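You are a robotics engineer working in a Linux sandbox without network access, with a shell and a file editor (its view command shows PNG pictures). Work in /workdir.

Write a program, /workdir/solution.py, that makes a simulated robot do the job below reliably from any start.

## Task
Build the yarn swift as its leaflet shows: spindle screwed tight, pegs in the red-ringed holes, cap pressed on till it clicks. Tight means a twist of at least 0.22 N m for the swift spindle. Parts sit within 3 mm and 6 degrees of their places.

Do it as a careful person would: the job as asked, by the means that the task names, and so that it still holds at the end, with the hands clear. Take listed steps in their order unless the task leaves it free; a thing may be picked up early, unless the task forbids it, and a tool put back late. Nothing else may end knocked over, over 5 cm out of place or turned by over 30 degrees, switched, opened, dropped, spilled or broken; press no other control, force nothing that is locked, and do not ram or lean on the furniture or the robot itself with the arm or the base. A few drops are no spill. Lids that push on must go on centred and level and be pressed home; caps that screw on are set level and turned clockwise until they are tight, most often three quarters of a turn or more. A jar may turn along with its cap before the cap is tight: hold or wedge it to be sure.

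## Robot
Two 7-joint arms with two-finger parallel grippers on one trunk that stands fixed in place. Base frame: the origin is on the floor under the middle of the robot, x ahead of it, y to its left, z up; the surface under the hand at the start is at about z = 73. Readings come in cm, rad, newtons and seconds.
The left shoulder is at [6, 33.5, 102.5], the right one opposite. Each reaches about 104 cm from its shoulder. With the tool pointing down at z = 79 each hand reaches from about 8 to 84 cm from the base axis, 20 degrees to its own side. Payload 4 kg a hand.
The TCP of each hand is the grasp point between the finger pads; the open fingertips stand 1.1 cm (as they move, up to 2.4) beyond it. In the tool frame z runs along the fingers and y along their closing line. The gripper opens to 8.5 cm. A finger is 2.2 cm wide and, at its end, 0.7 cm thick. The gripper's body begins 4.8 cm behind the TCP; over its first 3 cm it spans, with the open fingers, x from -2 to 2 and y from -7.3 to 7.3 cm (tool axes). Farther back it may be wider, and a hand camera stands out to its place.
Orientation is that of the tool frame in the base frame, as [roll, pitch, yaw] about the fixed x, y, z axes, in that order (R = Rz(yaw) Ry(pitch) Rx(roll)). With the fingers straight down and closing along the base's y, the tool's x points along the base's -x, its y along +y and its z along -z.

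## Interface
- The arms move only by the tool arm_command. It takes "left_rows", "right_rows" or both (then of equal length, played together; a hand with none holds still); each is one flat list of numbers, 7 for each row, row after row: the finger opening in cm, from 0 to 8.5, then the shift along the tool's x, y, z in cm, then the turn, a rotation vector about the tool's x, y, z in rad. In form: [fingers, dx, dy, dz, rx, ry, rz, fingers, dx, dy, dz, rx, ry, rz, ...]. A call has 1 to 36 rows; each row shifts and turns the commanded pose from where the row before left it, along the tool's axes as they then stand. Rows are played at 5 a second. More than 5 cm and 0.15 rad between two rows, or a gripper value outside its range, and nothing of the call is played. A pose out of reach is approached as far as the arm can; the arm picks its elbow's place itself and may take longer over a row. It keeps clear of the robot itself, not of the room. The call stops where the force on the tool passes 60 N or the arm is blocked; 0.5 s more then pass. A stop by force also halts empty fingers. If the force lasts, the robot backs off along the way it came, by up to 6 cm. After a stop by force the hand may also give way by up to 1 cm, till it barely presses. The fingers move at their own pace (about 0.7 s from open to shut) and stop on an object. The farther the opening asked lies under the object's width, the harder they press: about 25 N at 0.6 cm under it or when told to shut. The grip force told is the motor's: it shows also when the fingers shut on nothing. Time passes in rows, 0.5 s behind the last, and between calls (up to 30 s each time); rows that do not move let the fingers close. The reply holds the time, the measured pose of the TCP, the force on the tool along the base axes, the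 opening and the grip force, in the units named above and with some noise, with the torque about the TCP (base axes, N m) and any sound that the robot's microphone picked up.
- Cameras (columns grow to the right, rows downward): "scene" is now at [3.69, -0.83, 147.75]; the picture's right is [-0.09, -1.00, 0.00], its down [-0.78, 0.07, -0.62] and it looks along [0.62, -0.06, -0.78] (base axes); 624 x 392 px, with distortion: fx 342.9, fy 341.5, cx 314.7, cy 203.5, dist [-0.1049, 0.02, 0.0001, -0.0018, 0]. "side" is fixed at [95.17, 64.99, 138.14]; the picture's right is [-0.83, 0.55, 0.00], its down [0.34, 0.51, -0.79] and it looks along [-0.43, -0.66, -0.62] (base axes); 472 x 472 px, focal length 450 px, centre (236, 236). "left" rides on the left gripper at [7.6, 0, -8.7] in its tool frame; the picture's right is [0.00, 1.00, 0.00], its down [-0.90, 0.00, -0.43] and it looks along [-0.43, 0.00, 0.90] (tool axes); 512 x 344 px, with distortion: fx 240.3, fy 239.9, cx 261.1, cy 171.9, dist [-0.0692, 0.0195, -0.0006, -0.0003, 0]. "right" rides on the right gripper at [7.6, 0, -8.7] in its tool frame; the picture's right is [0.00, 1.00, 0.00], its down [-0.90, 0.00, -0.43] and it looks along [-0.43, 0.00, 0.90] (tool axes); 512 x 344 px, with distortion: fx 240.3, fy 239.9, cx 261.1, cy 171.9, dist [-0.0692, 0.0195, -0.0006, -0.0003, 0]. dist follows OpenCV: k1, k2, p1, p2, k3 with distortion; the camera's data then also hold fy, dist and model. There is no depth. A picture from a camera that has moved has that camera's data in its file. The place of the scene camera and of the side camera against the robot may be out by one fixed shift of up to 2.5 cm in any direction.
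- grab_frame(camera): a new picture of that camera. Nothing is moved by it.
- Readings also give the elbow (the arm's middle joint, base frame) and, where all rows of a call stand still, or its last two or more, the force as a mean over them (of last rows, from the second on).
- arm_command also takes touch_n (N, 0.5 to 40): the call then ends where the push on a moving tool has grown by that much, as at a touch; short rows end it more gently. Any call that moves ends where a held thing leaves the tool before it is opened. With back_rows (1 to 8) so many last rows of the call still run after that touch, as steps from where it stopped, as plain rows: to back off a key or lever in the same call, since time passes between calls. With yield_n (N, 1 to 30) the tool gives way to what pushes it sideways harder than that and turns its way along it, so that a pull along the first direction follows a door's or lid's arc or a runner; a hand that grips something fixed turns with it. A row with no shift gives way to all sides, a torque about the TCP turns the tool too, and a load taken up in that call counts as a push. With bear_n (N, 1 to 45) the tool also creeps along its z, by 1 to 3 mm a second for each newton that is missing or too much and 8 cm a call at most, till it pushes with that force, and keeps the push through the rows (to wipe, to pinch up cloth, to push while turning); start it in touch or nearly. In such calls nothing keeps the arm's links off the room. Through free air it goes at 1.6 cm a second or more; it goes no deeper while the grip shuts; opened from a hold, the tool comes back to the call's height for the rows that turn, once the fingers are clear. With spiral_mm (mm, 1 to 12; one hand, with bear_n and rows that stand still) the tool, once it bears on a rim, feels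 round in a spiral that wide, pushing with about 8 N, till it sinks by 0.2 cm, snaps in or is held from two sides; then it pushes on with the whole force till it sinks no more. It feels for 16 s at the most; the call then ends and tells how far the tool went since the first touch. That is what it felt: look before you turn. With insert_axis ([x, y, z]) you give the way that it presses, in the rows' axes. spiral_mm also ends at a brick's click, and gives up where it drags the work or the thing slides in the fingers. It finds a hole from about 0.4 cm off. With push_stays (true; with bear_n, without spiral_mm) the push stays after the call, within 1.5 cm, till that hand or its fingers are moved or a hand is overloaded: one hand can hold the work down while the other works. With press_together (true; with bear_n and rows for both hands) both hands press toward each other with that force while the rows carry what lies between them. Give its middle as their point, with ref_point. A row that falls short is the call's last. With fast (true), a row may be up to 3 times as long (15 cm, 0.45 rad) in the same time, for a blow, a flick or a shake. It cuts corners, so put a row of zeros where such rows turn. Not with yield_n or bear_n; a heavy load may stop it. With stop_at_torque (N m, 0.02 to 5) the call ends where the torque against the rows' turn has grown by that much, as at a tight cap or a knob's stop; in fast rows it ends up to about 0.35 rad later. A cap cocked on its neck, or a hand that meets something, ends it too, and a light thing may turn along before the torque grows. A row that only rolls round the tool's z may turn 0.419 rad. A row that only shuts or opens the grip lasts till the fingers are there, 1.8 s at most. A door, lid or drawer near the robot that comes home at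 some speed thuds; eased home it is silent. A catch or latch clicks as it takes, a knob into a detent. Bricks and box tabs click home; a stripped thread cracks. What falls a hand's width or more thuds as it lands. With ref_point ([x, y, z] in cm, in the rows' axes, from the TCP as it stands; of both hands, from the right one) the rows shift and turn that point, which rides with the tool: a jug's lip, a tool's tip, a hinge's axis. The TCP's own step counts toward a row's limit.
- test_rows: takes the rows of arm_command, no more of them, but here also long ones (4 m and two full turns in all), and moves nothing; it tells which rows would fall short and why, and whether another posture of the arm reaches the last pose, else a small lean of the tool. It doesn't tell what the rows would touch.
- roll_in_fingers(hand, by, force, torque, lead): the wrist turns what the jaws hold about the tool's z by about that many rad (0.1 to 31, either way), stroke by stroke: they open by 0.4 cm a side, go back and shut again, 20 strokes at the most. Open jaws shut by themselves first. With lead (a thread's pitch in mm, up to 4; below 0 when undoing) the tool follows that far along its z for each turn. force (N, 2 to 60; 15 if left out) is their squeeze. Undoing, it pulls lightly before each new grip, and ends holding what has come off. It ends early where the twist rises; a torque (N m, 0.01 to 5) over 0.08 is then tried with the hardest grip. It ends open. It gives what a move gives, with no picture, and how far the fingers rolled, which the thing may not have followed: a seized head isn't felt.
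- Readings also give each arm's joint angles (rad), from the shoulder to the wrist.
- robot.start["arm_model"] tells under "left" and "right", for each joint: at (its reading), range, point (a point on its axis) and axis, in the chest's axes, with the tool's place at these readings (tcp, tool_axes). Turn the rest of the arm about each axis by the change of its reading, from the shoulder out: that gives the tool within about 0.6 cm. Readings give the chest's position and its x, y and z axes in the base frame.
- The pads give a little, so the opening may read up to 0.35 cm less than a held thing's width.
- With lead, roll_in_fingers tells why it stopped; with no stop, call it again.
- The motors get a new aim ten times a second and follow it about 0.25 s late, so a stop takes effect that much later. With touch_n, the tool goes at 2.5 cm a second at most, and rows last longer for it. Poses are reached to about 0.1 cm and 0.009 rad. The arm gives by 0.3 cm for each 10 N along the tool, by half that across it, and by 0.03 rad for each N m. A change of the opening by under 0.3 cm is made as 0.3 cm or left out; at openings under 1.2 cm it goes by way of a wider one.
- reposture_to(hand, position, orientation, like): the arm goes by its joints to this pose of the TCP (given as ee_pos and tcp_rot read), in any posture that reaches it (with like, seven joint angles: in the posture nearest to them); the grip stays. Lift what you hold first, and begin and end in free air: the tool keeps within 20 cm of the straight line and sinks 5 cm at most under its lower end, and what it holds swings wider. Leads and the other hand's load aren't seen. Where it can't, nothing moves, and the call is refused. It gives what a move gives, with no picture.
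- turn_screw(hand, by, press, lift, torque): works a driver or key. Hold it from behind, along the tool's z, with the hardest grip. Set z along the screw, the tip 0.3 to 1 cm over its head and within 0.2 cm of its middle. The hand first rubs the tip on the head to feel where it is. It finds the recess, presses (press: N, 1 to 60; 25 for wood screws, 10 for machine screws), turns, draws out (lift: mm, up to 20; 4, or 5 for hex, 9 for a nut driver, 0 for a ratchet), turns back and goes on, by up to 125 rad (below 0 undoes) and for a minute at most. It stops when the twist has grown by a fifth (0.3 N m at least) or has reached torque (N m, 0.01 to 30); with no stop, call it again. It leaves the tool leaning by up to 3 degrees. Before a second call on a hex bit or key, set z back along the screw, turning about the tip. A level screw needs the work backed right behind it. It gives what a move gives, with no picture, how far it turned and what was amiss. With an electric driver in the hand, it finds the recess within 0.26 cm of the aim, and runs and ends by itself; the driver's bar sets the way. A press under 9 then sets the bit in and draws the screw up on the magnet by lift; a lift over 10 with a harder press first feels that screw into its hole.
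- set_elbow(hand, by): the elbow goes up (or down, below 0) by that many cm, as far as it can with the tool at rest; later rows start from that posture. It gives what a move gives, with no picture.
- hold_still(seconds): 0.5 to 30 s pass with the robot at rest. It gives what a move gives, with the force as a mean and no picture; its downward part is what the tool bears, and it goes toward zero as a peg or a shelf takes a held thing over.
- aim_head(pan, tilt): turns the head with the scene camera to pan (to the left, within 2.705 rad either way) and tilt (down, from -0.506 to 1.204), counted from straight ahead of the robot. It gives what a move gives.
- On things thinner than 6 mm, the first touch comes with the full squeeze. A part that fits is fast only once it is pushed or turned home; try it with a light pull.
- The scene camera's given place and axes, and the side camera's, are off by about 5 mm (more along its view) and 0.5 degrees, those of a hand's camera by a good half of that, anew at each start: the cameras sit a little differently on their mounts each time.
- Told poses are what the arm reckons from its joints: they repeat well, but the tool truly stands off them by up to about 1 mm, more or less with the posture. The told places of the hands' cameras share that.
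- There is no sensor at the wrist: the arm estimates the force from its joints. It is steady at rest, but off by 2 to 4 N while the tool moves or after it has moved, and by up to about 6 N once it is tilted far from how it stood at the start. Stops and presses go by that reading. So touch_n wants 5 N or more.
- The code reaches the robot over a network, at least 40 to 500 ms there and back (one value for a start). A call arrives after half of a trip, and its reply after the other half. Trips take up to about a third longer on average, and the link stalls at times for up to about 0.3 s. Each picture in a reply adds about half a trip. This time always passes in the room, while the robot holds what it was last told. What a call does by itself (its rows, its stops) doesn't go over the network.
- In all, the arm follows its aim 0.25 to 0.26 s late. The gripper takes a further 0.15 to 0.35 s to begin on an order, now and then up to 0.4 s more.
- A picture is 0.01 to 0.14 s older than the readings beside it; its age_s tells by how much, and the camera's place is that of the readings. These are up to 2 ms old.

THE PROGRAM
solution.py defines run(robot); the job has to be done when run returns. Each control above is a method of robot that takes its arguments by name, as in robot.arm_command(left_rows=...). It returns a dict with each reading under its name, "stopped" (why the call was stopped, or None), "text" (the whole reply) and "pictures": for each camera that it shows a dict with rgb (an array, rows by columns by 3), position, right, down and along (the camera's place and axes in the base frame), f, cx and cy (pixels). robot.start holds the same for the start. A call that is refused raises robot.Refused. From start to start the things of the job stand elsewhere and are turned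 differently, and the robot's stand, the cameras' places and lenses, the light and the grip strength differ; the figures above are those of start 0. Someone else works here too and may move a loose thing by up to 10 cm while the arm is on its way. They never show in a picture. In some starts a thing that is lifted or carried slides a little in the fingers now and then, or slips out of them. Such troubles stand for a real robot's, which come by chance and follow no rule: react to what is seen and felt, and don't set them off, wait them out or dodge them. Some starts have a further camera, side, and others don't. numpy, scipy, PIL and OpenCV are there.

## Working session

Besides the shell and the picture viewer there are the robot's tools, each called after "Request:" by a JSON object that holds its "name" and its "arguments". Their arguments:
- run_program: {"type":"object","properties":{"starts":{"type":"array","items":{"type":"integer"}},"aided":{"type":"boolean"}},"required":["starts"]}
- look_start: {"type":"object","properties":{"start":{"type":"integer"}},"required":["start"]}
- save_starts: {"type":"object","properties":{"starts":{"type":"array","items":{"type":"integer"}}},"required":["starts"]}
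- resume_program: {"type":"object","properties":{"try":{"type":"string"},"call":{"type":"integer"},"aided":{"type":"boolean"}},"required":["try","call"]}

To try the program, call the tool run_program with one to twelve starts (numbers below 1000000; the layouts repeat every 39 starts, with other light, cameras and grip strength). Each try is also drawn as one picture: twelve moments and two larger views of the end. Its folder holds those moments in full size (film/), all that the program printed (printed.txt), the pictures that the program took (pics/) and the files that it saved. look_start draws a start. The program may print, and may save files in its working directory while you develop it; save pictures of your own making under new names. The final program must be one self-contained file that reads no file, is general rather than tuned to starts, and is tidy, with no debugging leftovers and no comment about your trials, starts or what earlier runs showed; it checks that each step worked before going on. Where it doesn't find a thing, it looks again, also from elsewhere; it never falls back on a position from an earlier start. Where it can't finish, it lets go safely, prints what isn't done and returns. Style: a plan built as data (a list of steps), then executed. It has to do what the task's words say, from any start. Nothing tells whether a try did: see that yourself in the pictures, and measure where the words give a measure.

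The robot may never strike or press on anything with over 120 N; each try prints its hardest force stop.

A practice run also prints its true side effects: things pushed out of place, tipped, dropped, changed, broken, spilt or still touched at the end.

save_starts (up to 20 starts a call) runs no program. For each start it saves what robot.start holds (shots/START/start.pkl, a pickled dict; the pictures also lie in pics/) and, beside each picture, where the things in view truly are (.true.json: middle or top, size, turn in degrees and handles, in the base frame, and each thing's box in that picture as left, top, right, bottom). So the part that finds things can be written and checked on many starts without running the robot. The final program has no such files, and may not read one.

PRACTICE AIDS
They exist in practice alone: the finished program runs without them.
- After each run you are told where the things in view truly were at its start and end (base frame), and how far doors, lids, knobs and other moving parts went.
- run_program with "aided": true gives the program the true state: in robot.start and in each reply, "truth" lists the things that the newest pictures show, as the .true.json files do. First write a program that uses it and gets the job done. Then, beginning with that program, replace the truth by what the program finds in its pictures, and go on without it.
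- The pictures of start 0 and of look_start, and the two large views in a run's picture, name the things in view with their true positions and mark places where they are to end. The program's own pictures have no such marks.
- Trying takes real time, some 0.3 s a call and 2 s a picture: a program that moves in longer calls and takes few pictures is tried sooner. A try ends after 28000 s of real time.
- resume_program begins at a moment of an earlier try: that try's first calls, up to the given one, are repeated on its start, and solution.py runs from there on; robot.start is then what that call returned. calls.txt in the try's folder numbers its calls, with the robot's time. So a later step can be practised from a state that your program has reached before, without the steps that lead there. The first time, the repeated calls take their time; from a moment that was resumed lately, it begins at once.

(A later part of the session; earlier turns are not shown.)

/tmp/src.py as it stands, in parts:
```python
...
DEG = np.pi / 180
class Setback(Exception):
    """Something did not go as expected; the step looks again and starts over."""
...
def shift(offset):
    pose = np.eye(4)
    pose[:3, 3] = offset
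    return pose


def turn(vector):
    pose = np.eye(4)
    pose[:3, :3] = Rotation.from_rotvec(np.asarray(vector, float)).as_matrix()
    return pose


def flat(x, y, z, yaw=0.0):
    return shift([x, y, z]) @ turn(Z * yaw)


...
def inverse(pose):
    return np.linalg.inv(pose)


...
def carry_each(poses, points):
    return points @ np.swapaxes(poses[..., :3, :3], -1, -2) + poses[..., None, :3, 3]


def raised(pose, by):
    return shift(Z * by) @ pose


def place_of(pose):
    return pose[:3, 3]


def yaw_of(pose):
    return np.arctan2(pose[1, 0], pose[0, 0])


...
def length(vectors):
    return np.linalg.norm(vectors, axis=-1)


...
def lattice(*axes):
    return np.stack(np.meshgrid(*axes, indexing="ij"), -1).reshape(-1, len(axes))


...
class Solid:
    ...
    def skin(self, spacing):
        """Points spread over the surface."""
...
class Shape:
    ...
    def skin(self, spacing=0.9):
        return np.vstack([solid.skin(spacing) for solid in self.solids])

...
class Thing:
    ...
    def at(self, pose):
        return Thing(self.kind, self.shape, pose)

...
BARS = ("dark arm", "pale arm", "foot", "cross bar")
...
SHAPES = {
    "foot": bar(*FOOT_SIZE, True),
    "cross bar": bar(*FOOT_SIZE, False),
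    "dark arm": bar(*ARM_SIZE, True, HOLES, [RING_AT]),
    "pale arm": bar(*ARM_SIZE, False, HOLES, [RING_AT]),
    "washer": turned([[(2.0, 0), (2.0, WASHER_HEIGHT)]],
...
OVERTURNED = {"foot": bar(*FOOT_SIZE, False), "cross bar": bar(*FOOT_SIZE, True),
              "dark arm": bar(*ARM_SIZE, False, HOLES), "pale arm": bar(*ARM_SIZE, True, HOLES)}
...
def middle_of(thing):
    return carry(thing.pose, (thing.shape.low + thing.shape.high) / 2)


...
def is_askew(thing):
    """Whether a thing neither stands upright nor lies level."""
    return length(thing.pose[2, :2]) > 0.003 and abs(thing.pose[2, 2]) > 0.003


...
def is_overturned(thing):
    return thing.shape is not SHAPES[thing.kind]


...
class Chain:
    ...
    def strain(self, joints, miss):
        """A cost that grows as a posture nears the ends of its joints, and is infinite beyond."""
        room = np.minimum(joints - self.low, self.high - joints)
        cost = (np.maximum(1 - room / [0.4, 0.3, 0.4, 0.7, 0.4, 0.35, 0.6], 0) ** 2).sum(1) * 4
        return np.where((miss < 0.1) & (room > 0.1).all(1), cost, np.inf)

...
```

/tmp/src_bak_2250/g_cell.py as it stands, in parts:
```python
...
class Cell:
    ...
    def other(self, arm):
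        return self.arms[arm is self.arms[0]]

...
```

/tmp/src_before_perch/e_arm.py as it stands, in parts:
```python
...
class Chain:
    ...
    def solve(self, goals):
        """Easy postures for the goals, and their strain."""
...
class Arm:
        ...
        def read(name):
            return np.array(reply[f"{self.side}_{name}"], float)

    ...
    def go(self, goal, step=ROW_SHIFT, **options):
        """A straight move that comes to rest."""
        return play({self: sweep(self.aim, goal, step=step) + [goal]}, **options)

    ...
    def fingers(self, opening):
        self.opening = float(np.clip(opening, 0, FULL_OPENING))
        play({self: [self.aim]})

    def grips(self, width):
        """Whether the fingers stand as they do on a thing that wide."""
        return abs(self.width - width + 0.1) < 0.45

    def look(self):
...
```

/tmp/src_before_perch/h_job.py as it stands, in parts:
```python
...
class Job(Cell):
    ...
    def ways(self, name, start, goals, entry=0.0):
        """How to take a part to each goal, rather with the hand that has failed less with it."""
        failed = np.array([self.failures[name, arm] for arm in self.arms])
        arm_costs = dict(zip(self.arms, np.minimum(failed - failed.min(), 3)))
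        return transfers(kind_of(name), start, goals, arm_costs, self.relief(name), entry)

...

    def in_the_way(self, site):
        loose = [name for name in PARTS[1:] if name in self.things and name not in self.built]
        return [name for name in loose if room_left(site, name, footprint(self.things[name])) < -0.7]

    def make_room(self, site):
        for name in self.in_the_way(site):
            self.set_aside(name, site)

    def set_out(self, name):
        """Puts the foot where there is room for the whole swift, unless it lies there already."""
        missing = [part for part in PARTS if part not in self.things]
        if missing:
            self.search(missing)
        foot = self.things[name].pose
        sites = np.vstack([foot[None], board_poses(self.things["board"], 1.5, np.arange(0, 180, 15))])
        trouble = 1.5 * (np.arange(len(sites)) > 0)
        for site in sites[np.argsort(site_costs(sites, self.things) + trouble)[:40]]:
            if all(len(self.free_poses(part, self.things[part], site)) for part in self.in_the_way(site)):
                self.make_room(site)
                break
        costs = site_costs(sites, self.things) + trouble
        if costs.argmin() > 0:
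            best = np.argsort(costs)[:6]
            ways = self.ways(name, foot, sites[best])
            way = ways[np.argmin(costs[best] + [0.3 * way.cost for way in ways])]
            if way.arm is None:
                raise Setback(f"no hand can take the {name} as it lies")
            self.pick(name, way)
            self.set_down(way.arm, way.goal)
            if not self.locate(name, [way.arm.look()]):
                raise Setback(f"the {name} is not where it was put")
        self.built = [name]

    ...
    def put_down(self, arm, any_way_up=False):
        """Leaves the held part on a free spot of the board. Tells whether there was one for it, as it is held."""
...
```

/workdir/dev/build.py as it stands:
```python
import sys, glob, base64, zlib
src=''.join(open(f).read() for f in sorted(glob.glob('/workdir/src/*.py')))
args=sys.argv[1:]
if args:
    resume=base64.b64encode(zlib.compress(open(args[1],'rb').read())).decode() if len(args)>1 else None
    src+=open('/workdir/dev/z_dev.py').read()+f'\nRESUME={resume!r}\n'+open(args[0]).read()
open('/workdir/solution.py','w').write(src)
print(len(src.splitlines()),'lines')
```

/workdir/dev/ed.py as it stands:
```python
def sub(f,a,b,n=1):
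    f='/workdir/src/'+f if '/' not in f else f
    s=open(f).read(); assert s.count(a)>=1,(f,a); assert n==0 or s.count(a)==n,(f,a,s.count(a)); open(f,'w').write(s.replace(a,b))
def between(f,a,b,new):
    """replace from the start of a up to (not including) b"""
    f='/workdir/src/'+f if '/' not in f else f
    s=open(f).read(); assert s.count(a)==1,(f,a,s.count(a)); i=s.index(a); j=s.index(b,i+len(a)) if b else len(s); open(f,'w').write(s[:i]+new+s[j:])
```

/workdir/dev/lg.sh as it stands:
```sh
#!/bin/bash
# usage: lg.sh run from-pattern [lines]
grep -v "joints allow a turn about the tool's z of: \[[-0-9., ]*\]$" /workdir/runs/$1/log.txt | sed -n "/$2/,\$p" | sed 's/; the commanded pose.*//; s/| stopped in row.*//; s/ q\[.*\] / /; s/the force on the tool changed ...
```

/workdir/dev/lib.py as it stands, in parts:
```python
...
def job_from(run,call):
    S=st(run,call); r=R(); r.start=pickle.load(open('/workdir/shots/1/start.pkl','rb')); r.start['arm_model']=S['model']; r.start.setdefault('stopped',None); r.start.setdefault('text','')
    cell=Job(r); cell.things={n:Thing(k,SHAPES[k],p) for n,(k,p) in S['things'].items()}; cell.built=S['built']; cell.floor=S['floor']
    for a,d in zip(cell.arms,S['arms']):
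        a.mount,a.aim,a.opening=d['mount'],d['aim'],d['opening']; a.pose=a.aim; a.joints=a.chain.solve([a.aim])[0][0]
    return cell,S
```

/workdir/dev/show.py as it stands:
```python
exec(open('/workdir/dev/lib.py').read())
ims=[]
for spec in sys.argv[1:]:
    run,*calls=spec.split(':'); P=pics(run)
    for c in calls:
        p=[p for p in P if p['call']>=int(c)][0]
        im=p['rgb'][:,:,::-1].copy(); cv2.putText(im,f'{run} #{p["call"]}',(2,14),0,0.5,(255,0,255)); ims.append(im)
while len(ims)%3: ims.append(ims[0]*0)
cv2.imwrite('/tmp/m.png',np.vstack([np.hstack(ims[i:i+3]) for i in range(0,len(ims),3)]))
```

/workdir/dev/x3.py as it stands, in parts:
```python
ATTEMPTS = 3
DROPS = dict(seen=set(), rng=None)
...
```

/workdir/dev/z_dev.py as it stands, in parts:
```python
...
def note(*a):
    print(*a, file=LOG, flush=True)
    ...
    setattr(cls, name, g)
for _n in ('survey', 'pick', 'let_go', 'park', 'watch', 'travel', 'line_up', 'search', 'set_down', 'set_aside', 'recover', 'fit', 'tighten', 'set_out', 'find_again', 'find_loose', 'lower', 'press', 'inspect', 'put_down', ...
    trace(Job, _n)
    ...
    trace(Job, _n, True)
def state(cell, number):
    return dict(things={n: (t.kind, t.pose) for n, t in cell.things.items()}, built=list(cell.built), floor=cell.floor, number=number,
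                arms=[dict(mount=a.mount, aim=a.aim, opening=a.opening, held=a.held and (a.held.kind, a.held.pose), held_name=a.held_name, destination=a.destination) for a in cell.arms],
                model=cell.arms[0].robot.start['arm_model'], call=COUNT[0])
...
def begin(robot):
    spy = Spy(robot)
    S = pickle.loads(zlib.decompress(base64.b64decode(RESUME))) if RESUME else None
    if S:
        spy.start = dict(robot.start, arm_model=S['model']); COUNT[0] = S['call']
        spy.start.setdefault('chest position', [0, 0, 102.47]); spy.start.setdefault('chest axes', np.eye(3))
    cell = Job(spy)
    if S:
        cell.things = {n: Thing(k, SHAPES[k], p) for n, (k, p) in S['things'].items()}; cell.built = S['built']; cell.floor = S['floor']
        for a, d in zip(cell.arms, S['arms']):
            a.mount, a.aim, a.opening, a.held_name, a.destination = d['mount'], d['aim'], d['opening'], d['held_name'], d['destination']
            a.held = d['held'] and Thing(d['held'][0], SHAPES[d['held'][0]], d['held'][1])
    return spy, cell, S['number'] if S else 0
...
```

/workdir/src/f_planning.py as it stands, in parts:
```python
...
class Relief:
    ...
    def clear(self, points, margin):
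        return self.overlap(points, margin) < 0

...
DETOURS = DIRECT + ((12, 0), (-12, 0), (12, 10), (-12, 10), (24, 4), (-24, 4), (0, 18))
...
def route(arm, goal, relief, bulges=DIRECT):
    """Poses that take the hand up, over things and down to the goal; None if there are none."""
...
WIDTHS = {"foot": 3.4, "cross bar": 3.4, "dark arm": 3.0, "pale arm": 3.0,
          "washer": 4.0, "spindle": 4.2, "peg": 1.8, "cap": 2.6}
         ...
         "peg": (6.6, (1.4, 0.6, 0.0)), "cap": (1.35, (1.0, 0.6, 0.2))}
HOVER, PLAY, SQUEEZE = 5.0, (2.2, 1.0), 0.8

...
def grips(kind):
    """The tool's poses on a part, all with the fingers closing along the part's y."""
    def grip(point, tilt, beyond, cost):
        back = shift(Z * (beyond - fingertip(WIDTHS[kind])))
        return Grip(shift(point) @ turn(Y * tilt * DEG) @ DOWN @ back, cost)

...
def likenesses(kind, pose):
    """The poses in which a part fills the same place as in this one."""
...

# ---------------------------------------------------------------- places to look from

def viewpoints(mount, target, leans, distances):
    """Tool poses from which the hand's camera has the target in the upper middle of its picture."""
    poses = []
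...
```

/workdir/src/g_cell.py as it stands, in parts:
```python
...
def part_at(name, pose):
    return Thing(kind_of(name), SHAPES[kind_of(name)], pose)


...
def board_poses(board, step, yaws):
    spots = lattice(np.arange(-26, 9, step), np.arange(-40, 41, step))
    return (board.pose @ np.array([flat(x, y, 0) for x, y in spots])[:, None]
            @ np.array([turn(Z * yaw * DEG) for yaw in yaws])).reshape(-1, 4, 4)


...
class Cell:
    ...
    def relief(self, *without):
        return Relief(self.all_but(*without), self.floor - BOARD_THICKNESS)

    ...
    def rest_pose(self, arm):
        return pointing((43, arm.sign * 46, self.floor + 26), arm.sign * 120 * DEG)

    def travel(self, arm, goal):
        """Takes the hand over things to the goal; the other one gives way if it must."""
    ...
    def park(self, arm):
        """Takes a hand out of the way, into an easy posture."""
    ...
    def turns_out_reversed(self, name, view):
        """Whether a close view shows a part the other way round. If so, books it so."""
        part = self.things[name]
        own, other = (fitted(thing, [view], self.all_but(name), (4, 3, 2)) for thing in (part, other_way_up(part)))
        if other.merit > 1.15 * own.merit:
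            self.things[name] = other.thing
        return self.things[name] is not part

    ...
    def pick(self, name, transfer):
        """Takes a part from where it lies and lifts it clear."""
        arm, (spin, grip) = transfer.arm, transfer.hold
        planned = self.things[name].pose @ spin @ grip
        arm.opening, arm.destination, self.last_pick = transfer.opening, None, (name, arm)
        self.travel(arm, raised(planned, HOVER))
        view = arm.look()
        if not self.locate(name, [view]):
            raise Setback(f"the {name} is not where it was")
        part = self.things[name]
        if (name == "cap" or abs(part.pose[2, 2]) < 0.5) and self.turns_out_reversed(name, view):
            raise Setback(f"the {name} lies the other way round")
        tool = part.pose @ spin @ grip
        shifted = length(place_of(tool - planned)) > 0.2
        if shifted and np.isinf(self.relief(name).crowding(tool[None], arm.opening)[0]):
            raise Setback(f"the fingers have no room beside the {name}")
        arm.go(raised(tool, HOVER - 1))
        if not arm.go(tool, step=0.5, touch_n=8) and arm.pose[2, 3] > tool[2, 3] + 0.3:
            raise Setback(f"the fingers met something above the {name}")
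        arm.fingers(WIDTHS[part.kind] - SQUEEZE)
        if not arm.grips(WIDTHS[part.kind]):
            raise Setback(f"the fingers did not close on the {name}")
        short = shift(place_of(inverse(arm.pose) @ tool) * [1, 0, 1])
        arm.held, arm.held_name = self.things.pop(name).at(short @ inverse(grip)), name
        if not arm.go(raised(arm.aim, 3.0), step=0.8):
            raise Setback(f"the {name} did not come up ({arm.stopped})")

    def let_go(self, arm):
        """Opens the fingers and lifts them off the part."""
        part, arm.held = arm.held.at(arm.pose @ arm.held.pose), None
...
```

```bash
cd /workdir && cat > /tmp/e.py <<'EOF'
exec(open('dev/ed.py').read())
sub('f_planning.py','''

# ---------------------------------------------------------------- places to look from
''','''

def handover(giver, relief):
    """Where the giver is to hold its bar for the other hand to take it from behind, and that hand's grip on it.

    Returns the giver's pose, the other's pose against it, and the bar's against that one; or None.
    """
    bar, taker = giver.held, giver.other
    righted = likenesses(bar.kind, bar.pose @ shift(Z * bar.shape.high[2]) @ turn(X * np.pi))
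    takes = [(pose @ grip.pose, grip) for pose in righted for grip in grips(bar.kind)]
    takes = [(tool, grip) for tool, grip in takes if length(place_of(tool)) > 5.5]
    in_air = np.array([flat(x, 0, relief.floor + 33, yaw * DEG) @ turn(X * roll * DEG) @ turn(Y * spin * DEG)
                       @ turn(X * -giver.sign * np.pi / 2)
                       for x, yaw, roll, spin in lattice((50, 57), (-20, 0, 20), (-20, 0, 20), range(0, 360, 15))])
    gives = in_air[relief.clear(carry_each(in_air, bar.shape.skin(1.6)) - 5 * Z, 4.0)] @ inverse(bar.pose)
    gives = gives[np.argsort(giver.chain.solve(gives)[1])[:60]]
    tools = gives[:, None] @ np.array([tool for tool, _ in takes])
    costs = giver.chain.solve(gives)[1][:, None] + [0.1 * grip.cost for _, grip in takes]
    for back in (0, APART):
        costs = costs + taker.chain.solve(tools.reshape(-1, 4, 4) @ shift(-Z * back))[1].reshape(costs.shape)
    costs += 2 * np.maximum(tools[..., 2, 2], gives[:, None, 2, 2]).clip(0)
    g, t = np.unravel_index(costs.argmin(), costs.shape)
    return (gives[g], takes[t][0], inverse(takes[t][1].pose)) if np.isfinite(costs[g, t]) else None


# ---------------------------------------------------------------- places to look from
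''')
sub('f_planning.py','HOVER, PLAY, SQUEEZE = 5.0, (2.2, 1.0), 0.8','HOVER, APART, PLAY, SQUEEZE = 5.0, 7.0, (2.2, 1.0), 0.8')
sub('g_cell.py','''        if (name == "cap" or abs(part.pose[2, 2]) < 0.5) and self.turns_out_reversed(name, view):''',
'''        if (name in (*BARS, "cap") or abs(part.pose[2, 2]) < 0.5) and self.turns_out_reversed(name, view):''')
sub('g_cell.py','''        if not arm.grips(WIDTHS[part.kind]):
            raise Setback(f"the fingers did not close on the {name}")
        short''','''        if not arm.grips(WIDTHS[part.kind], 0.9 if is_askew(part) else 0):
            raise Setback(f"the fingers did not close on the {name}")
        short''')
sub('g_cell.py','''            raise Setback(f"the {name} did not come up ({arm.stopped})")
''','''            raise Setback(f"the {name} did not come up ({arm.stopped})")
        if not arm.grips(WIDTHS[part.kind]):
            raise Setback(f"the {name} is wedged in the fingers")
''')
sub('e_arm.py','''    def grips(self, width):
        """Whether the fingers stand as they do on a thing that wide."""
        return abs(self.width - width + 0.1) < 0.45
''','''    def grips(self, width, or_more=0.0):
        """Whether the fingers stand as they do on a thing that wide."""
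        return -0.55 < self.width - width < 0.35 + or_more
''')
sub('h_job.py','''    def in_the_way(self, site):''','''    def turn_over(self, name):
        """Passes a bar that lies upside down to the other hand, which lays it down the right way up."""
        in_air = [flat(50, 0, self.floor + 15, yaw) for yaw in np.arange(0, 180, 30) * DEG]
        way = min(self.ways(name, self.things[name].pose, in_air), key=lambda way: way.cost)
        if way.arm is None:
            raise Setback(f"no hand can take the {name} as it lies")
        self.pick(name, way)
        giver, taker = way.arm, way.arm.other
        meeting = handover(giver, self.relief())
        if meeting is None:
            raise Setback(f"the hands cannot pass the {name} between them")
        give, take, held = meeting
        self.travel(giver, give)
        taker.opening = WIDTHS[name] + PLAY[0]
        self.travel(taker, giver.pose @ take @ shift(-Z * APART))
        taker.go(giver.pose @ take, step=0.6, touch_n=10)
        taker.fingers(WIDTHS[name] - SQUEEZE)
        taken = taker.grips(WIDTHS[name]) and length(place_of(taker.pose - giver.pose @ take)) < 0.6
        leaving = giver if taken else taker
        leaving.fingers(WIDTHS[name] + PLAY[0])
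        if taken:
            giver.held, taker.held, taker.held_name, taker.destination = None, part_at(name, held), name, None
        leaving.go(leaving.aim @ shift(-Z * APART), step=1.2)
        self.park(leaving)
        if not (taken and self.put_down(taker)):
            raise Setback(f"the {name} could not be turned over")

    def in_the_way(self, site):''')
sub('h_job.py','''        foot = self.things[name].pose
        sites = np.vstack([foot[None], board_poses(self.things["board"], 1.5, np.arange(0, 180, 15))])
        trouble = 1.5 * (np.arange(len(sites)) > 0)
''','''        if is_overturned(self.things[name]):
            self.turn_over(name)
        foot = self.things[name].pose
        sites = np.vstack([foot[None], board_poses(self.things["board"], 1.5, np.arange(0, 180, 15))])
        trouble = np.full(len(sites), 1.5)
        trouble[0] = np.inf if is_askew(self.things[name]) or abs(foot[2, 3] - self.floor) > 0.3 else 0
''')
sub('h_job.py','''        self.make_room(site)
        for turns_left''','''        self.make_room(site)
        if is_overturned(self.things[name]):
            self.turn_over(name)
        for turns_left''')
# dev state keeps the way up
sub('/workdir/dev/z_dev.py',"built=list(cell.built), floor","over=[n for n, t in cell.things.items() if is_overturned(t)], built=list(cell.built), floor")
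sub('/workdir/dev/z_dev.py',"{n: Thing(k, SHAPES[k], p) for n, (k, p) in S['things'].items()}","{n: Thing(k, (OVERTURNED if n in S.get('over', ()) else SHAPES)[k], p) for n, (k, p) in S['things'].items()}")
sub('/workdir/dev/z_dev.py',"'put_down', 'give_up'):","'put_down', 'give_up', 'turn_over', 'shove'):")
sub('/workdir/dev/z_dev.py',"""def state(cell, number):""","""_find_anyhow = find_anyhow
def find_anyhow(kind, *a):
    f = _find_anyhow(kind, *a)
    note('     anyhow', kind, f and f'{middle_of(f.thing).round(1)} yaw {yaw_of(f.thing.pose)/DEG:.0f} z {f.thing.pose[:3,2].round(2)} over {is_overturned(f.thing)} share {f.share:.2f} merit {f.merit:.0f}')
    return f
def state(cell, number):""")
EOF
python3 /tmp/e.py; cat > /tmp/t.py <<'EOF'
exec(open('/workdir/dev/lib.py').read())
for run,state,name,tr in [('023_start45',169,'dark arm',(58.9,-5.9,75.87,-48)),('023_start46',154,'dark arm',(46,-4.7,75.87,-40)),('023_start43',138,'dark arm',(45.7,2.8,75.87,-49))]:
  for fail in (0,1):
    cell,S=job_from(run,state); cell.things[name]=Thing(name,OVERTURNED[name],flat(*tr[:3],tr[3]*DEG))
    for a in cell.arms: a.aim=a.pose=cell.rest_pose(a); a.joints=a.chain.solve([a.aim])[0][0]
    cell.failures[name,cell.arms[fail]]=3
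    in_air = [flat(50, 0, cell.floor + 15, yaw) for yaw in np.arange(0, 180, 30) * DEG]
    way = min(cell.ways(name, cell.things[name].pose, in_air), key=lambda way: way.cost)
    g=way.arm; part=cell.things.pop(name); g.aim=g.pose=raised(part.pose@way.hold[0]@way.hold[1],3); g.joints=g.chain.solve([g.aim])[0][0]; g.held=part.at(inverse(way.hold[1])); g.opening=g.width=2.9
    t=time.time(); give,take,held=handover(g,cell.relief()); t=time.time()-t
    T=give@take
    print(run,g.side,round(way.cost,1),f'{t:.1f}s give',place_of(give).round(0),give[:3,2].round(2),'take',place_of(T).round(0),T[:3,2].round(2),'bar x',(give@g.held.pose)[:3,0].round(2))
    qg,sg=g.chain.solve([give]); qt,s_t=g.other.chain.solve([T]); print('    ',qg.round(1),sg,qt.round(1),s_t)
    r=route(g,give,cell.relief(),DETOURS); g.aim=g.pose=give; g.joints=qg[0]
    g.other.opening=g.other.width=5.2
    r2=route(g.other,T@shift(-Z*APART),cell.relief(),DETOURS); print('     routes',r and len(r),r2 and len(r2))
EOF
OMP_NUM_THREADS=1 python3 /tmp/t.py
```

```text
023_start45 right 0.4 0.4s give [ 58.  -3. 110.] [-0.04  0.98 -0.17] take [ 56.   1. 103.] [-0. -1.  0.] bar x [ 0.26 -0.    0.97]
     [[-0.4  0.8 -0.6  1.5 -1.1  1.2 -1.3]] [0.] [[-0.6  1.3 -1.1  1.6 -0.9  0.8  2. ]] [0.]
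     routes 19 17
023_start45 left 0.4 0.4s give [ 58.   3. 110.] [-0.04 -0.98 -0.17] take [ 56.  -1. 103.] [-0.  1. -0.] bar x [0.26 0.   0.97]
     [[-0.5  0.9 -0.9  1.5 -0.9  1.1 -1.4]] [0.] [[-0.4  1.  -0.7  1.6 -1.2  1.1  2.2]] [0.]
     routes 28 17
023_start46 right 0.2 0.4s give [ 55.  -3. 104.] [-0.  1.  0.] take [ 59.   1. 108.] [ 0. -1. -0.] bar x [-0.71  0.   -0.71]
     [[-0.4  1.  -0.6  1.7  1.9 -1.1 -1.4]] [0.] [[-0.5  1.1 -1.   1.5 -1.   0.9 -1.8]] [0.]
     routes 21 32
023_start46 left 0.1 0.4s give [ 59.   3. 108.] [ 0. -1. -0.] take [ 55.  -1. 104.] [-0.  1.  0.] bar x [0.71 0.   0.71]
     [[-0.5  1.1 -1.   1.5 -1.   1.  -1.8]] [0.] [[-0.4  1.  -0.6  1.7  1.8 -1.1 -1.4]] [0.]
     routes 30 17
023_start43 right 0.2 0.4s give [ 57.  -3. 109.] [0. 1. 0.] take [ 57.   1. 103.] [-0. -1. -0.] bar x [-0.  0.  1.]
     [[-0.4  0.9 -0.7  1.6 -1.2  1.2 -0.8]] [0.] [[-0.5  1.3 -1.1  1.6 -0.8  0.8  2.2]] [0.]
     routes 18 17
023_start43 left 0.1 0.4s give [ 52.   3. 108.] [ 0. -1. -0.] take [ 48.  -1. 104.] [-0.12  0.98 -0.12] bar x [0.71 0.   0.71]
     [[-0.6  1.1 -1.1  1.8 -1.   0.8 -1.6]] [0.] [[-0.4  0.9 -0.7  1.8  2.  -1.1 -1.5]] [0.]
     routes 31 16
```

```bash
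cd /workdir && cat > /tmp/e.py <<'EOF'
exec(open('dev/ed.py').read())
between('f_planning.py','''    gives = gives[np.argsort(giver''','''    g, t = np.unravel_index(costs.argmin(), costs.shape)
    return (gives''','''    gives = gives[np.argsort(strain(giver, gives))[:60]]
    tools = gives[:, None] @ np.array([tool for tool, _ in takes])
    costs = (strain(giver, gives)[:, None] + strain(taker, tools) + strain(taker, tools @ shift(-Z * APART))
             + [0.1 * grip.cost for _, grip in takes])
''')
sub('f_planning.py','''    bar, taker = giver.held, giver.other
    righted''','''    def strain(arm, tools):
        """The arm's strain, with more for fingers that point up; infinite for a flipped wrist."""
        joints, costs = arm.chain.solve(tools.reshape(-1, 4, 4))
        return np.where(joints[:, 5] > 0.3, costs, np.inf).reshape(tools.shape[:-2]) + tools[..., 2, 2].clip(0)

    bar, taker = giver.held, giver.other
    righted''')
EOF
python3 /tmp/e.py; OMP_NUM_THREADS=1 python3 /tmp/t.py | grep -v routes | cut -c1-150; sed -i 's/ATTEMPTS = 3/ATTEMPTS = 6/' dev/x3.py; python3 dev/build.py dev/x3.py
```

```text
023_start45 right 0.4 0.4s give [ 58.  -3. 110.] [-0.04  0.98 -0.17] take [ 56.   1. 103.] [-0. -1.  0.] bar x [ 0.26 -0.    0.97]
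     [[-0.4  0.8 -0.6  1.5 -1.1  1.2 -1.3]] [0.] [[-0.6  1.3 -1.1  1.6 -0.9  0.8  2. ]] [0.]
023_start45 left 0.4 0.4s give [ 58.   3. 110.] [-0.04 -0.98 -0.17] take [ 56.  -1. 103.] [-0.  1. -0.] bar x [0.26 0.   0.97]
     [[-0.5  0.9 -0.9  1.5 -0.9  1.1 -1.4]] [0.] [[-0.4  1.  -0.7  1.6 -1.2  1.1  2.2]] [0.]
023_start46 right 0.2 0.4s give [ 53.  -3. 108.] [ 0.  1. -0.] take [ 47.   1. 104.] [-0.15 -0.98 -0.09] bar x [0.87 0.   0.5 ]
     [[-0.7  1.2 -1.3  1.7 -0.7  0.7 -2.1]] [0.] [[-0.5  1.  -1.   1.8 -0.9  0.9  1.2]] [0.]
023_start46 left 0.1 0.4s give [ 60.   3. 107.] [ 0. -1. -0.] take [ 54.  -1. 105.] [-0.  1.  0.] bar x [0.97 0.   0.26]
     [[-0.5  1.1 -1.   1.5 -0.9  1.  -2.3]] [0.] [[-0.6  1.6 -1.7  1.7  0.3  0.5  0. ]] [0.]
023_start43 right 0.2 0.3s give [ 57.  -3. 109.] [0. 1. 0.] take [ 57.   1. 103.] [-0. -1. -0.] bar x [-0.  0.  1.]
     [[-0.4  0.9 -0.7  1.6 -1.2  1.2 -0.8]] [0.] [[-0.5  1.3 -1.1  1.6 -0.8  0.8  2.2]] [0.]
023_start43 left 0.1 0.4s give [ 57.   3. 103.] [-0. -1. -0.] take [ 57.  -1. 109.] [0. 1. 0.] bar x [ 0.  0. -1.]
     [[-0.6  1.2 -1.1  1.6 -0.9  0.8  2.3]] [0.] [[-0.4  0.9 -0.7  1.6 -1.2  1.1 -0.8]] [0.]
2357 lines
```

Request:
{"name": "run_program", "arguments": {"starts": [43,45,44,40,49]}}

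```text
start 43: the program ran to its end; ended at 931 s after 277 calls; force stops 0; side effects: swift peg is still touched; picture: runs/024_start43/film.png
truly, at the start (base frame, cm): swift foot middle [41.2, 6.7, 74.9], turned -120.0 degrees; short cross bar middle [42.7, 25.6, 74.9], turned 26.0 degrees; white nylon washer middle [39.4, 35.8, 74.9], turned -93.0 degrees; dark swift arm middle [28.9, 23.2, 74.7], turned -93.0 degrees; pale swift arm middle [26.9, -20.7, 74.7], turned -93.0 degrees; skein peg middle [41.7, -24.4, 78.9], turned -93.0 degrees; skein peg middle [41.3, -33.4, 78.9], turned -93.0 degrees; skein peg middle [49.7, -24.8, 78.9], turned -93.0 degrees; skein peg middle [49.3, -33.7, 78.9], turned -93.0 degrees; swift spindle middle [57.0, 32.3, 76.0], turned -51.0 degrees; red spindle cap middle [55.3, -39.8, 75.2], turned -100.0 degrees; yarn swift leaflet middle [70.9, -0.7, 87.2], turned -93.0 degrees; green work board middle [51.8, 0.2, 74.4], turned -93.0 degrees; red jumper middle [37.5, -57.4, 75.3], its own corners (two of the hem, then the upper outer ends) [[34.4, -51.2, 73.3], [46.4, -66.1, 73.3], [37.9, -64.6, 76.5], [34.7, -55.5, 73.1]], the middle of its top edge [43.8, -57.4, 73.4], 18% lying open
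truly, at the end (base frame, cm): swift foot middle [42.3, -1.7, 74.9], turned -93.0 degrees; short cross bar middle [42.3, -1.7, 74.9], turned -3.0 degrees; white nylon washer middle [42.3, -1.7, 79.5], turned -66.0 degrees; dark swift arm middle [42.3, -1.7, 80.5], turned -47.0 degrees; pale swift arm middle [42.3, -1.7, 80.5], turned -137.0 degrees; skein peg middle [16.4, 11.0, 74.5], turned -88.0 degrees; skein peg middle [41.3, -33.4, 78.9], turned -93.0 degrees; skein peg middle [49.7, -24.8, 78.9], turned -93.0 degrees; skein peg middle [49.3, -33.7, 78.9], turned -93.0 degrees; swift spindle middle [42.3, -1.7, 78.4], turned -10.0 degrees; red spindle cap middle [55.3, -39.8, 75.2], turned -100.0 degrees; red jumper middle [37.5, -57.4, 75.3], its own corners (two of the hem, then the upper outer ends) [[34.4, -51.2, 73.3], [46.4, -66.1, 73.3], [37.9, -64.6, 76.5], [34.7, -55.5, 73.1]], the middle of its top edge [43.8, -57.4, 73.4], 18% lying open
DROP dark arm [-4.14 12.61] at call 129
dark arm (fit): dropped
DROP pale arm [-2.21 -5.1 ] at call 179
pale arm (fit): dropped
DROP peg 1 [-0.65 -0.11] at call 230
peg 1 (fit): dropped
peg 1 (fit): the right hand did not get there (out of reach)
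peg 1 (fit): the right hand did not get there (out of reach)
peg 1 (fit): the right hand did not get there (out of reach)
peg 1 (fit): the right hand did not get there (out of reach)
peg 1 (fit): the left hand did not get there (out of reach)
Not done Step(action='fit', part='peg 1')
sim time 931.3 calls 277

start 45: the program ran to its end; ended at 667 s after 261 calls; force stops 0; side effects: none; picture: runs/024_start45/film.png
truly, at the start (base frame, cm): swift foot middle [59.6, -9.9, 74.9], turned 116.0 degrees; short cross bar middle [65.0, 17.5, 74.9], turned 0.0 degrees; white nylon washer middle [58.4, 27.4, 74.9], turned -90.0 degrees; dark swift arm middle [48.5, 14.4, 74.7], turned -90.0 degrees; pale swift arm middle [48.6, -29.6, 74.7], turned -90.0 degrees; skein peg middle [63.6, -32.6, 78.9], turned -90.0 degrees; skein peg middle [63.6, -41.6, 78.9], turned -90.0 degrees; skein peg middle [71.6, -32.5, 78.9], turned -90.0 degrees; skein peg middle [71.6, -41.5, 78.9], turned -90.0 degrees; swift spindle middle [60.3, 33.9, 76.0], turned 3.0 degrees; red spindle cap middle [60.8, -23.0, 75.2], turned 68.0 degrees; green work board middle [72.5, -7.5, 74.4], turned -90.0 degrees
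truly, at the end (base frame, cm): swift foot middle [63.0, -2.7, 74.9], turned 90.0 degrees; short cross bar middle [63.0, -2.7, 74.9], turned 0.0 degrees; white nylon washer middle [63.0, -2.7, 79.5], turned -101.0 degrees; dark swift arm middle [63.0, -2.7, 80.5], turned -45.0 degrees; pale swift arm middle [62.9, -2.8, 80.5], turned -135.0 degrees; skein peg middle [72.9, -12.6, 84.7], turned -95.0 degrees; skein peg middle [53.1, 7.2, 84.7], turned -57.0 degrees; skein peg middle [72.8, 7.1, 84.7], turned -76.0 degrees; skein peg middle [54.0, -16.1, 74.8], turned -52.0 degrees; swift spindle middle [63.0, -2.7, 78.4], turned 155.0 degrees; red spindle cap middle [60.8, -23.0, 75.2], turned 68.0 degrees; red jumper middle [62.5, -67.4, 75.3], its own corners (two of the hem, then the upper outer ends) [[59.4, -61.2, 73.3], [71.4, -76.1, 73.3], [62.9, -74.6, 76.5], [59.7, -65.5, 73.1]], the middle of its top edge [68.8, -67.4, 73.4], 18% lying open
DROP peg 1 [-0.27 -0.63] at call 159
peg 1 (fit): dropped
DROP peg 4 [ 5.05 -0.45] at call 232
peg 4 (fit): dropped
peg 4 (fit): no hand can take the peg 4 as it lies
peg 4 (fit): no hand can take the peg 4 as it lies
peg 4 (fit): no hand can take the peg 4 as it lies
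peg 4 (fit): no hand can take the peg 4 as it lies
peg 4 (fit): no hand can take the peg 4 as it lies
Not done Step(action='fit', part='peg 4')
sim time 667.0 calls 261

start 44: the program ran to its end; ended at 639 s after 202 calls; force stops 0; side effects: none; picture: runs/024_start44/film.png
truly, at the start (base frame, cm): swift foot middle [66.5, 7.7, 74.9], turned -14.0 degrees; short cross bar middle [55.0, 24.4, 74.9], turned -82.0 degrees; white nylon washer middle [58.3, 37.8, 74.9], turned -90.0 degrees; dark swift arm middle [48.3, 24.8, 74.7], turned -90.0 degrees; pale swift arm middle [50.0, -20.9, 74.7], turned -95.0 degrees; skein peg middle [63.2, -22.2, 78.9], turned -90.0 degrees; skein peg middle [63.2, -31.2, 78.9], turned -90.0 degrees; skein peg middle [71.2, -22.2, 78.9], turned -90.0 degrees; skein peg middle [71.2, -31.2, 78.9], turned -90.0 degrees; swift spindle middle [70.3, 34.3, 76.1], turned -59.0 degrees; red spindle cap middle [76.3, -28.5, 75.2], turned 53.0 degrees; green work board middle [72.3, 2.8, 74.4], turned -90.0 degrees; red jumper middle [62.5, -57.4, 75.3], its own corners (two of the hem, then the upper outer ends) [[59.4, -51.2, 73.3], [71.4, -66.1, 73.3], [62.9, -64.6, 76.5], [59.7, -55.5, 73.1]], the middle of its top edge [68.8, -57.4, 73.4], 18% lying open
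truly, at the end (base frame, cm): swift foot middle [62.9, 4.7, 74.9], turned -90.0 degrees; short cross bar middle [62.9, 4.7, 74.9], turned 180.0 degrees; white nylon washer middle [62.9, 4.8, 79.5], turned -107.0 degrees; dark swift arm middle [62.9, 4.7, 80.5], turned 135.0 degrees; pale swift arm middle [62.9, 4.7, 80.5], turned -135.0 degrees; skein peg middle [57.2, 12.5, 74.8], turned 34.0 degrees; skein peg middle [63.2, -31.2, 78.9], turned -90.0 degrees; skein peg middle [71.2, -22.2, 78.9], turned -90.0 degrees; skein peg middle [71.2, -31.2, 78.9], turned -90.0 degrees; swift spindle middle [62.9, 4.7, 78.4], turned -170.0 degrees; red spindle cap middle [76.3, -28.5, 75.2], turned 53.0 degrees; green work board middle [72.3, 2.8, 74.4], turned -90.0 degrees
dark arm (fit): the left hand did not get there (stopped in row 4 (left hand): the held thing left the tool; the commanded pose is now the measured one)
DROP peg 1 [1.97 2.38] at call 170
peg 1 (fit): dropped
peg 1 (fit): no hand can take the peg 1 as it lies
peg 1 (fit): no hand can take the peg 1 as it lies
peg 1 (fit): no hand can take the peg 1 as it lies
peg 1 (fit): no hand can take the peg 1 as it lies
peg 1 (fit): no hand can take the peg 1 as it lies
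Not done Step(action='fit', part='peg 1')
sim time 639.3 calls 202

start 40: the program ran to its end; ended at 1198 s after 471 calls; force stops 0; side effects: none; picture: runs/024_start40/film.png
truly, at the start (base frame, cm): swift foot middle [58.0, 9.1, 74.9], turned 73.0 degrees; short cross bar middle [57.2, 22.0, 74.9], turned 2.0 degrees; white nylon washer middle [50.5, 31.8, 74.9], turned -88.0 degrees; dark swift arm middle [40.8, 18.6, 74.7], turned -88.0 degrees; pale swift arm middle [42.0, -25.4, 74.7], turned -88.0 degrees; skein peg middle [57.0, -28.0, 78.9], turned -88.0 degrees; skein peg middle [57.3, -37.0, 78.9], turned -88.0 degrees; skein peg middle [65.0, -27.8, 78.9], turned -88.0 degrees; skein peg middle [65.3, -36.8, 78.9], turned -88.0 degrees; swift spindle middle [57.2, 32.8, 76.1], turned 146.0 degrees; red spindle cap middle [69.7, -12.5, 75.2], turned -104.0 degrees; green work board middle [65.4, -2.8, 74.4], turned -88.0 degrees
truly, at the end (base frame, cm): swift foot middle [55.9, 12.1, 74.9], turned 1.0 degrees; short cross bar middle [55.9, 12.2, 74.9], turned 91.0 degrees; white nylon washer middle [55.9, 12.1, 79.5], turned -100.0 degrees; dark swift arm middle [55.9, 12.1, 80.5], turned -134.0 degrees; pale swift arm middle [55.9, 12.1, 80.5], turned -44.0 degrees; skein peg middle [65.7, 22.1, 84.7], turned -50.0 degrees; skein peg middle [46.2, 2.1, 84.7], turned -40.0 degrees; skein peg middle [45.9, 21.9, 84.7], turned -46.0 degrees; skein peg middle [65.9, 2.3, 84.7], turned -58.0 degrees; swift spindle middle [55.9, 12.1, 78.4], turned -129.0 degrees; red spindle cap middle [55.9, 12.1, 82.9], turned -91.0 degrees; red jumper middle [52.5, -62.4, 75.3], its own corners (two of the hem, then the upper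 outer ends) [[49.4, -56.2, 73.3], [61.4, -71.1, 73.3], [52.9, -69.6, 76.5], [49.7, -60.5, 73.1]], the middle of its top edge [58.8, -62.4, 73.4], 18% lying open
DROP cross bar [0.   0.39] at call 31
cross bar (fit): dropped
DROP spindle [-1.11 -3.17] at call 78
spindle (fit): dropped
spindle (fit): the right hand did not get there (stopped in row 7 (right hand): the held thing left the tool; the commanded pose is now the measured one)
DROP washer [-4.88  7.23] at call 167
washer (fit): dropped
DROP dark arm [-2.04 -3.23] at call 213
dark arm (fit): dropped
DROP pale arm [-2.76  2.72] at call 279
pale arm (fit): dropped
DROP peg 1 [-2.5   1.69] at call 322
peg 1 (fit): dropped
DROP peg 4 [-0.3   0.13] at call 413
peg 4 (fit): dropped
cap (fit): the right hand did not get there (stopped in row 8 (right hand): the held thing left the tool; the commanded pose is now the measured one)
cap (fit): the cap is not where it was
sim time 1198.0 calls 471

start 49: the program ran to its end; ended at 1897 s after 362 calls; force stops 0; side effects: none; picture: runs/024_start49/film.png
truly, at the start (base frame, cm): swift foot middle [65.4, -6.9, 74.9], turned -165.0 degrees; short cross bar middle [60.6, 13.1, 74.9], turned -18.0 degrees; white nylon washer middle [55.3, 27.4, 74.9], turned -91.0 degrees; dark swift arm middle [45.1, 14.5, 74.7], turned -91.0 degrees; pale swift arm middle [42.6, -35.3, 74.7], turned -90.0 degrees; skein peg middle [59.4, -32.7, 78.9], turned -91.0 degrees; skein peg middle [59.2, -41.7, 78.9], turned -91.0 degrees; skein peg middle [67.4, -32.8, 78.9], turned -91.0 degrees; skein peg middle [67.2, -41.8, 78.9], turned -91.0 degrees; swift spindle middle [67.5, 30.0, 76.1], turned 55.0 degrees; red spindle cap middle [55.0, -16.6,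 75.2], turned -2.0 degrees; green work board middle [68.7, -7.8, 74.4], turned -91.0 degrees; red jumper middle [57.5, -67.4, 75.3], its own corners (two of the hem, then the upper outer ends) [[54.4, -61.2, 73.3], [66.4, -76.1, 73.3], [57.9, -74.6, 76.5], [54.7, -65.5, 73.1]], the middle of its top edge [63.8, -67.4, 73.4], 18% lying open
truly, at the end (base frame, cm): swift foot middle [59.5, 1.9, 74.9], turned 178.0 degrees; short cross bar middle [59.5, 1.9, 74.9], turned -91.0 degrees; white nylon washer middle [59.5, 1.9, 79.5], turned -112.0 degrees; dark swift arm middle [59.5, 1.8, 80.5], turned -138.0 degrees; pale swift arm middle [60.0, 0.9, 82.0], turned -31.0 degrees; skein peg middle [59.4, -32.7, 78.9], turned -91.0 degrees; skein peg middle [59.2, -41.7, 78.9], turned -91.0 degrees; skein peg middle [67.4, -32.8, 78.9], turned -91.0 degrees; skein peg middle [67.2, -41.8, 78.9], turned -91.0 degrees; swift spindle middle [59.5, 1.9, 78.4], turned -17.0 degrees; red spindle cap middle [55.0, -16.6, 75.2], turned -2.0 degrees; red jumper middle [57.5, -67.4, 75.3], its own corners (two of the hem, then the upper outer ends) [[54.4, -61.2, 73.3], [66.4, -76.1, 73.3], [57.9, -74.6, 76.5], [54.7, -65.5, 73.1]], the middle of its top edge [63.8, -67.4, 73.4], 18% lying open
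DROP cross bar [-3.14  3.52] at call 33
cross bar (fit): dropped
DROP spindle [ 0.15 -0.21] at call 78
spindle (fit): dropped
DROP washer [ 0.61 -5.38] at call 145
washer (fit): dropped
DROP dark arm [-8.3 -8.4] at call 194
dark arm (fit): dropped
DROP pale arm [-0.03 -0.57] at call 243
pale arm (fit): dropped
pale arm (fit): the pale arm does not show anywhere
pale arm (fit): the pale arm does not show anywhere
pale arm (fit): the pale arm does not show anywhere
pale arm (fit): the pale arm does not show anywhere
pale arm (fit): the pale arm does not show anywhere
Not done Step(action='fit', part='pale arm')
sim time 1897.1 calls 362
```

```bash
cd /workdir && for r in 024_start49 024_start43; do grep -n "DROP\|look \|=== \|anyhow" runs/$r/log.txt | tail -75 | sed 's/^[0-9]*: *//; s/ pic[0-9]*//; s/look //' | tr '\n' ';' | cut -c1-700; echo; done; bash dev/lg.sh 024_start43 "DROP peg 1" 60 | grep -v "fit[0-9]" | cut -c1-170 | head -40; python3 dev/show.py 024_start49:247:251:252 024_start43:234:240:246
```

```text
anyhow pale arm None;#283 left;#284 right;anyhow pale arm None;#286 left;#287 right;anyhow pale arm None;#289 left;#290 right;anyhow pale arm None;#292 right;anyhow pale arm None;#294 right;anyhow pale arm None;#296 left;anyhow pale arm None;#300 left;#301 right;anyhow pale arm None;#303 left;#304 right;anyhow pale arm None;#306 left;#307 right;anyhow pale arm None;#309 left;#310 right;anyhow pale arm None;#312 left;#313 right;anyhow pale arm None;#315 left;#316 right;anyhow pale arm None;#318 left;anyhow pale arm None;#322 left;#323 right;anyhow pale arm None;#325 left;#326 right;anyhow pale arm None;#328 left;#329 right;anyhow pale arm None;#331 left;#332 right;anyhow pale arm None;#334 le

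#28 right;#35 right;#36 left;#39 right;#40 left;#45 right;#46 left;=== fit cross bar at call 46;#48 left;#59 right;#66 right;#67 left;#69 right;#70 left;#78 right;#79 left;=== fit spindle at call 79;#82 left;#87 right;#97 right;#98 left;=== tighten spindle at call 98;#101 left;#109 left;#110 right;#112 left;#113 right;#120 left;#121 right;=== fit washer at call 121;#124 right;DROP dark arm [-4.14 12.61];=== dropped dark arm at call 131;#136 left;anyhow dark arm [37.4 10.4 76.2] yaw 139 z [-0.11  0.01  0.99] over False share 0.90 merit 384;#140 left;#150 left;#157 left;#158 right;#162 left;#163 right;#170 left;#171 right;=== fit dark arm at call 171;#174 left;DROP pale arm [-2.21 -5.1 ];=== d

DROP peg 1 [-0.65 -0.11]
  #231 t774.7 l n1  p[32.12, 8.5, 92.04] w3.05 F[-0.3, 1.5, -0.8] M[-0.25, -0.19, 0.18]  
  #232 t776.2 l n1  p[32.12, 8.5, 92.04] w1.05 F[-0.3, 1.5, -0.7] M[-0.25, -0.19, 0.19]  
=== dropped peg 1 at call 232
  SETBACK in fit: dropped
recover peg 1
  #233 t777.7 l n1  p[32.12, 8.5, 92.04] w2.57 F[-0.3, 1.6, -0.7] M[-0.27, -0.18, 0.2]  
  #234 t779.7 l n6  p[32.08, 8.46, 97.04] w2.57 F[-1.0, 0.8, -0.8] M[-0.18, -0.32, 0.18]  
  #235 t781.2 r n1  p[43.02, -46.03, 99.89] w5.56 F[-0.6, 0.8, 0.9] M[-0.15, -0.11, 0.14]  
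search  
watch left   
  #236 t785.0 l n10  p[38.16, 8.32, 92.07] w8.53 F[-2.3, 0.8, -2.8] M[0.06, -0.28, 0.52] 
find_again foot 
locate foot 
find_again dark arm 
locate dark arm 
find_again peg 1 
compare peg 1    
     anyhow peg [15.5 10.9 73.9] yaw -177 z [-0.98 -0.2   0.  ] over False share 0.83 merit 37
fit peg 1
pick peg 1 [right cost 5.7 open 4.0]
  #238 t791.5 r n23  p[18.5, -3.32, 85.03] w4.08 F[-0.4, 1.7, -1.5] M[-0.39, -0.32, -0.03] 
  SETBACK in travel: the right hand did not get there (out of reach)
  SETBACK in pick: the right hand did not get there (out of reach)
  SETBACK in fit: the right hand did not get there (out of reach)
recover peg 1
  #239 t793.6 l n6  p[38.2, 8.29, 97.05] w8.53 F[-0.6, 1.4, -3.6] M[-0.17, -0.08, 0.43]  
  #240 t795.1 r n1  p[18.52, -3.37, 85.08] w5.56 F[-1.1, 1.4, -1.3] M[-0.35, -0.41, 0.03]  
  #241 t797.6 r n6  p[18.56, -3.4, 90.05] w5.56 F[-1.3, 0.3, -1.0] M[-0.22, -0.33, 0.14]  
search  
watch left   
  #242 t800.5 l n9  p[25.09, 11.4, 92.12] w8.53 F[-0.7, 1.5, -2.1] M[-0.41, -0.06, 0.51] 
find_again foot 
find_again dark arm 
locate dark arm 
find_again peg 1 
locate peg 1 
watch right   
  #244 t807.7 r n21  p[44.19, -8.22, 92.27] w8.53 F[-2.1, -0.7, -0.4] M[0.04, -0.23, -0.25] 
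find_again foot 
```

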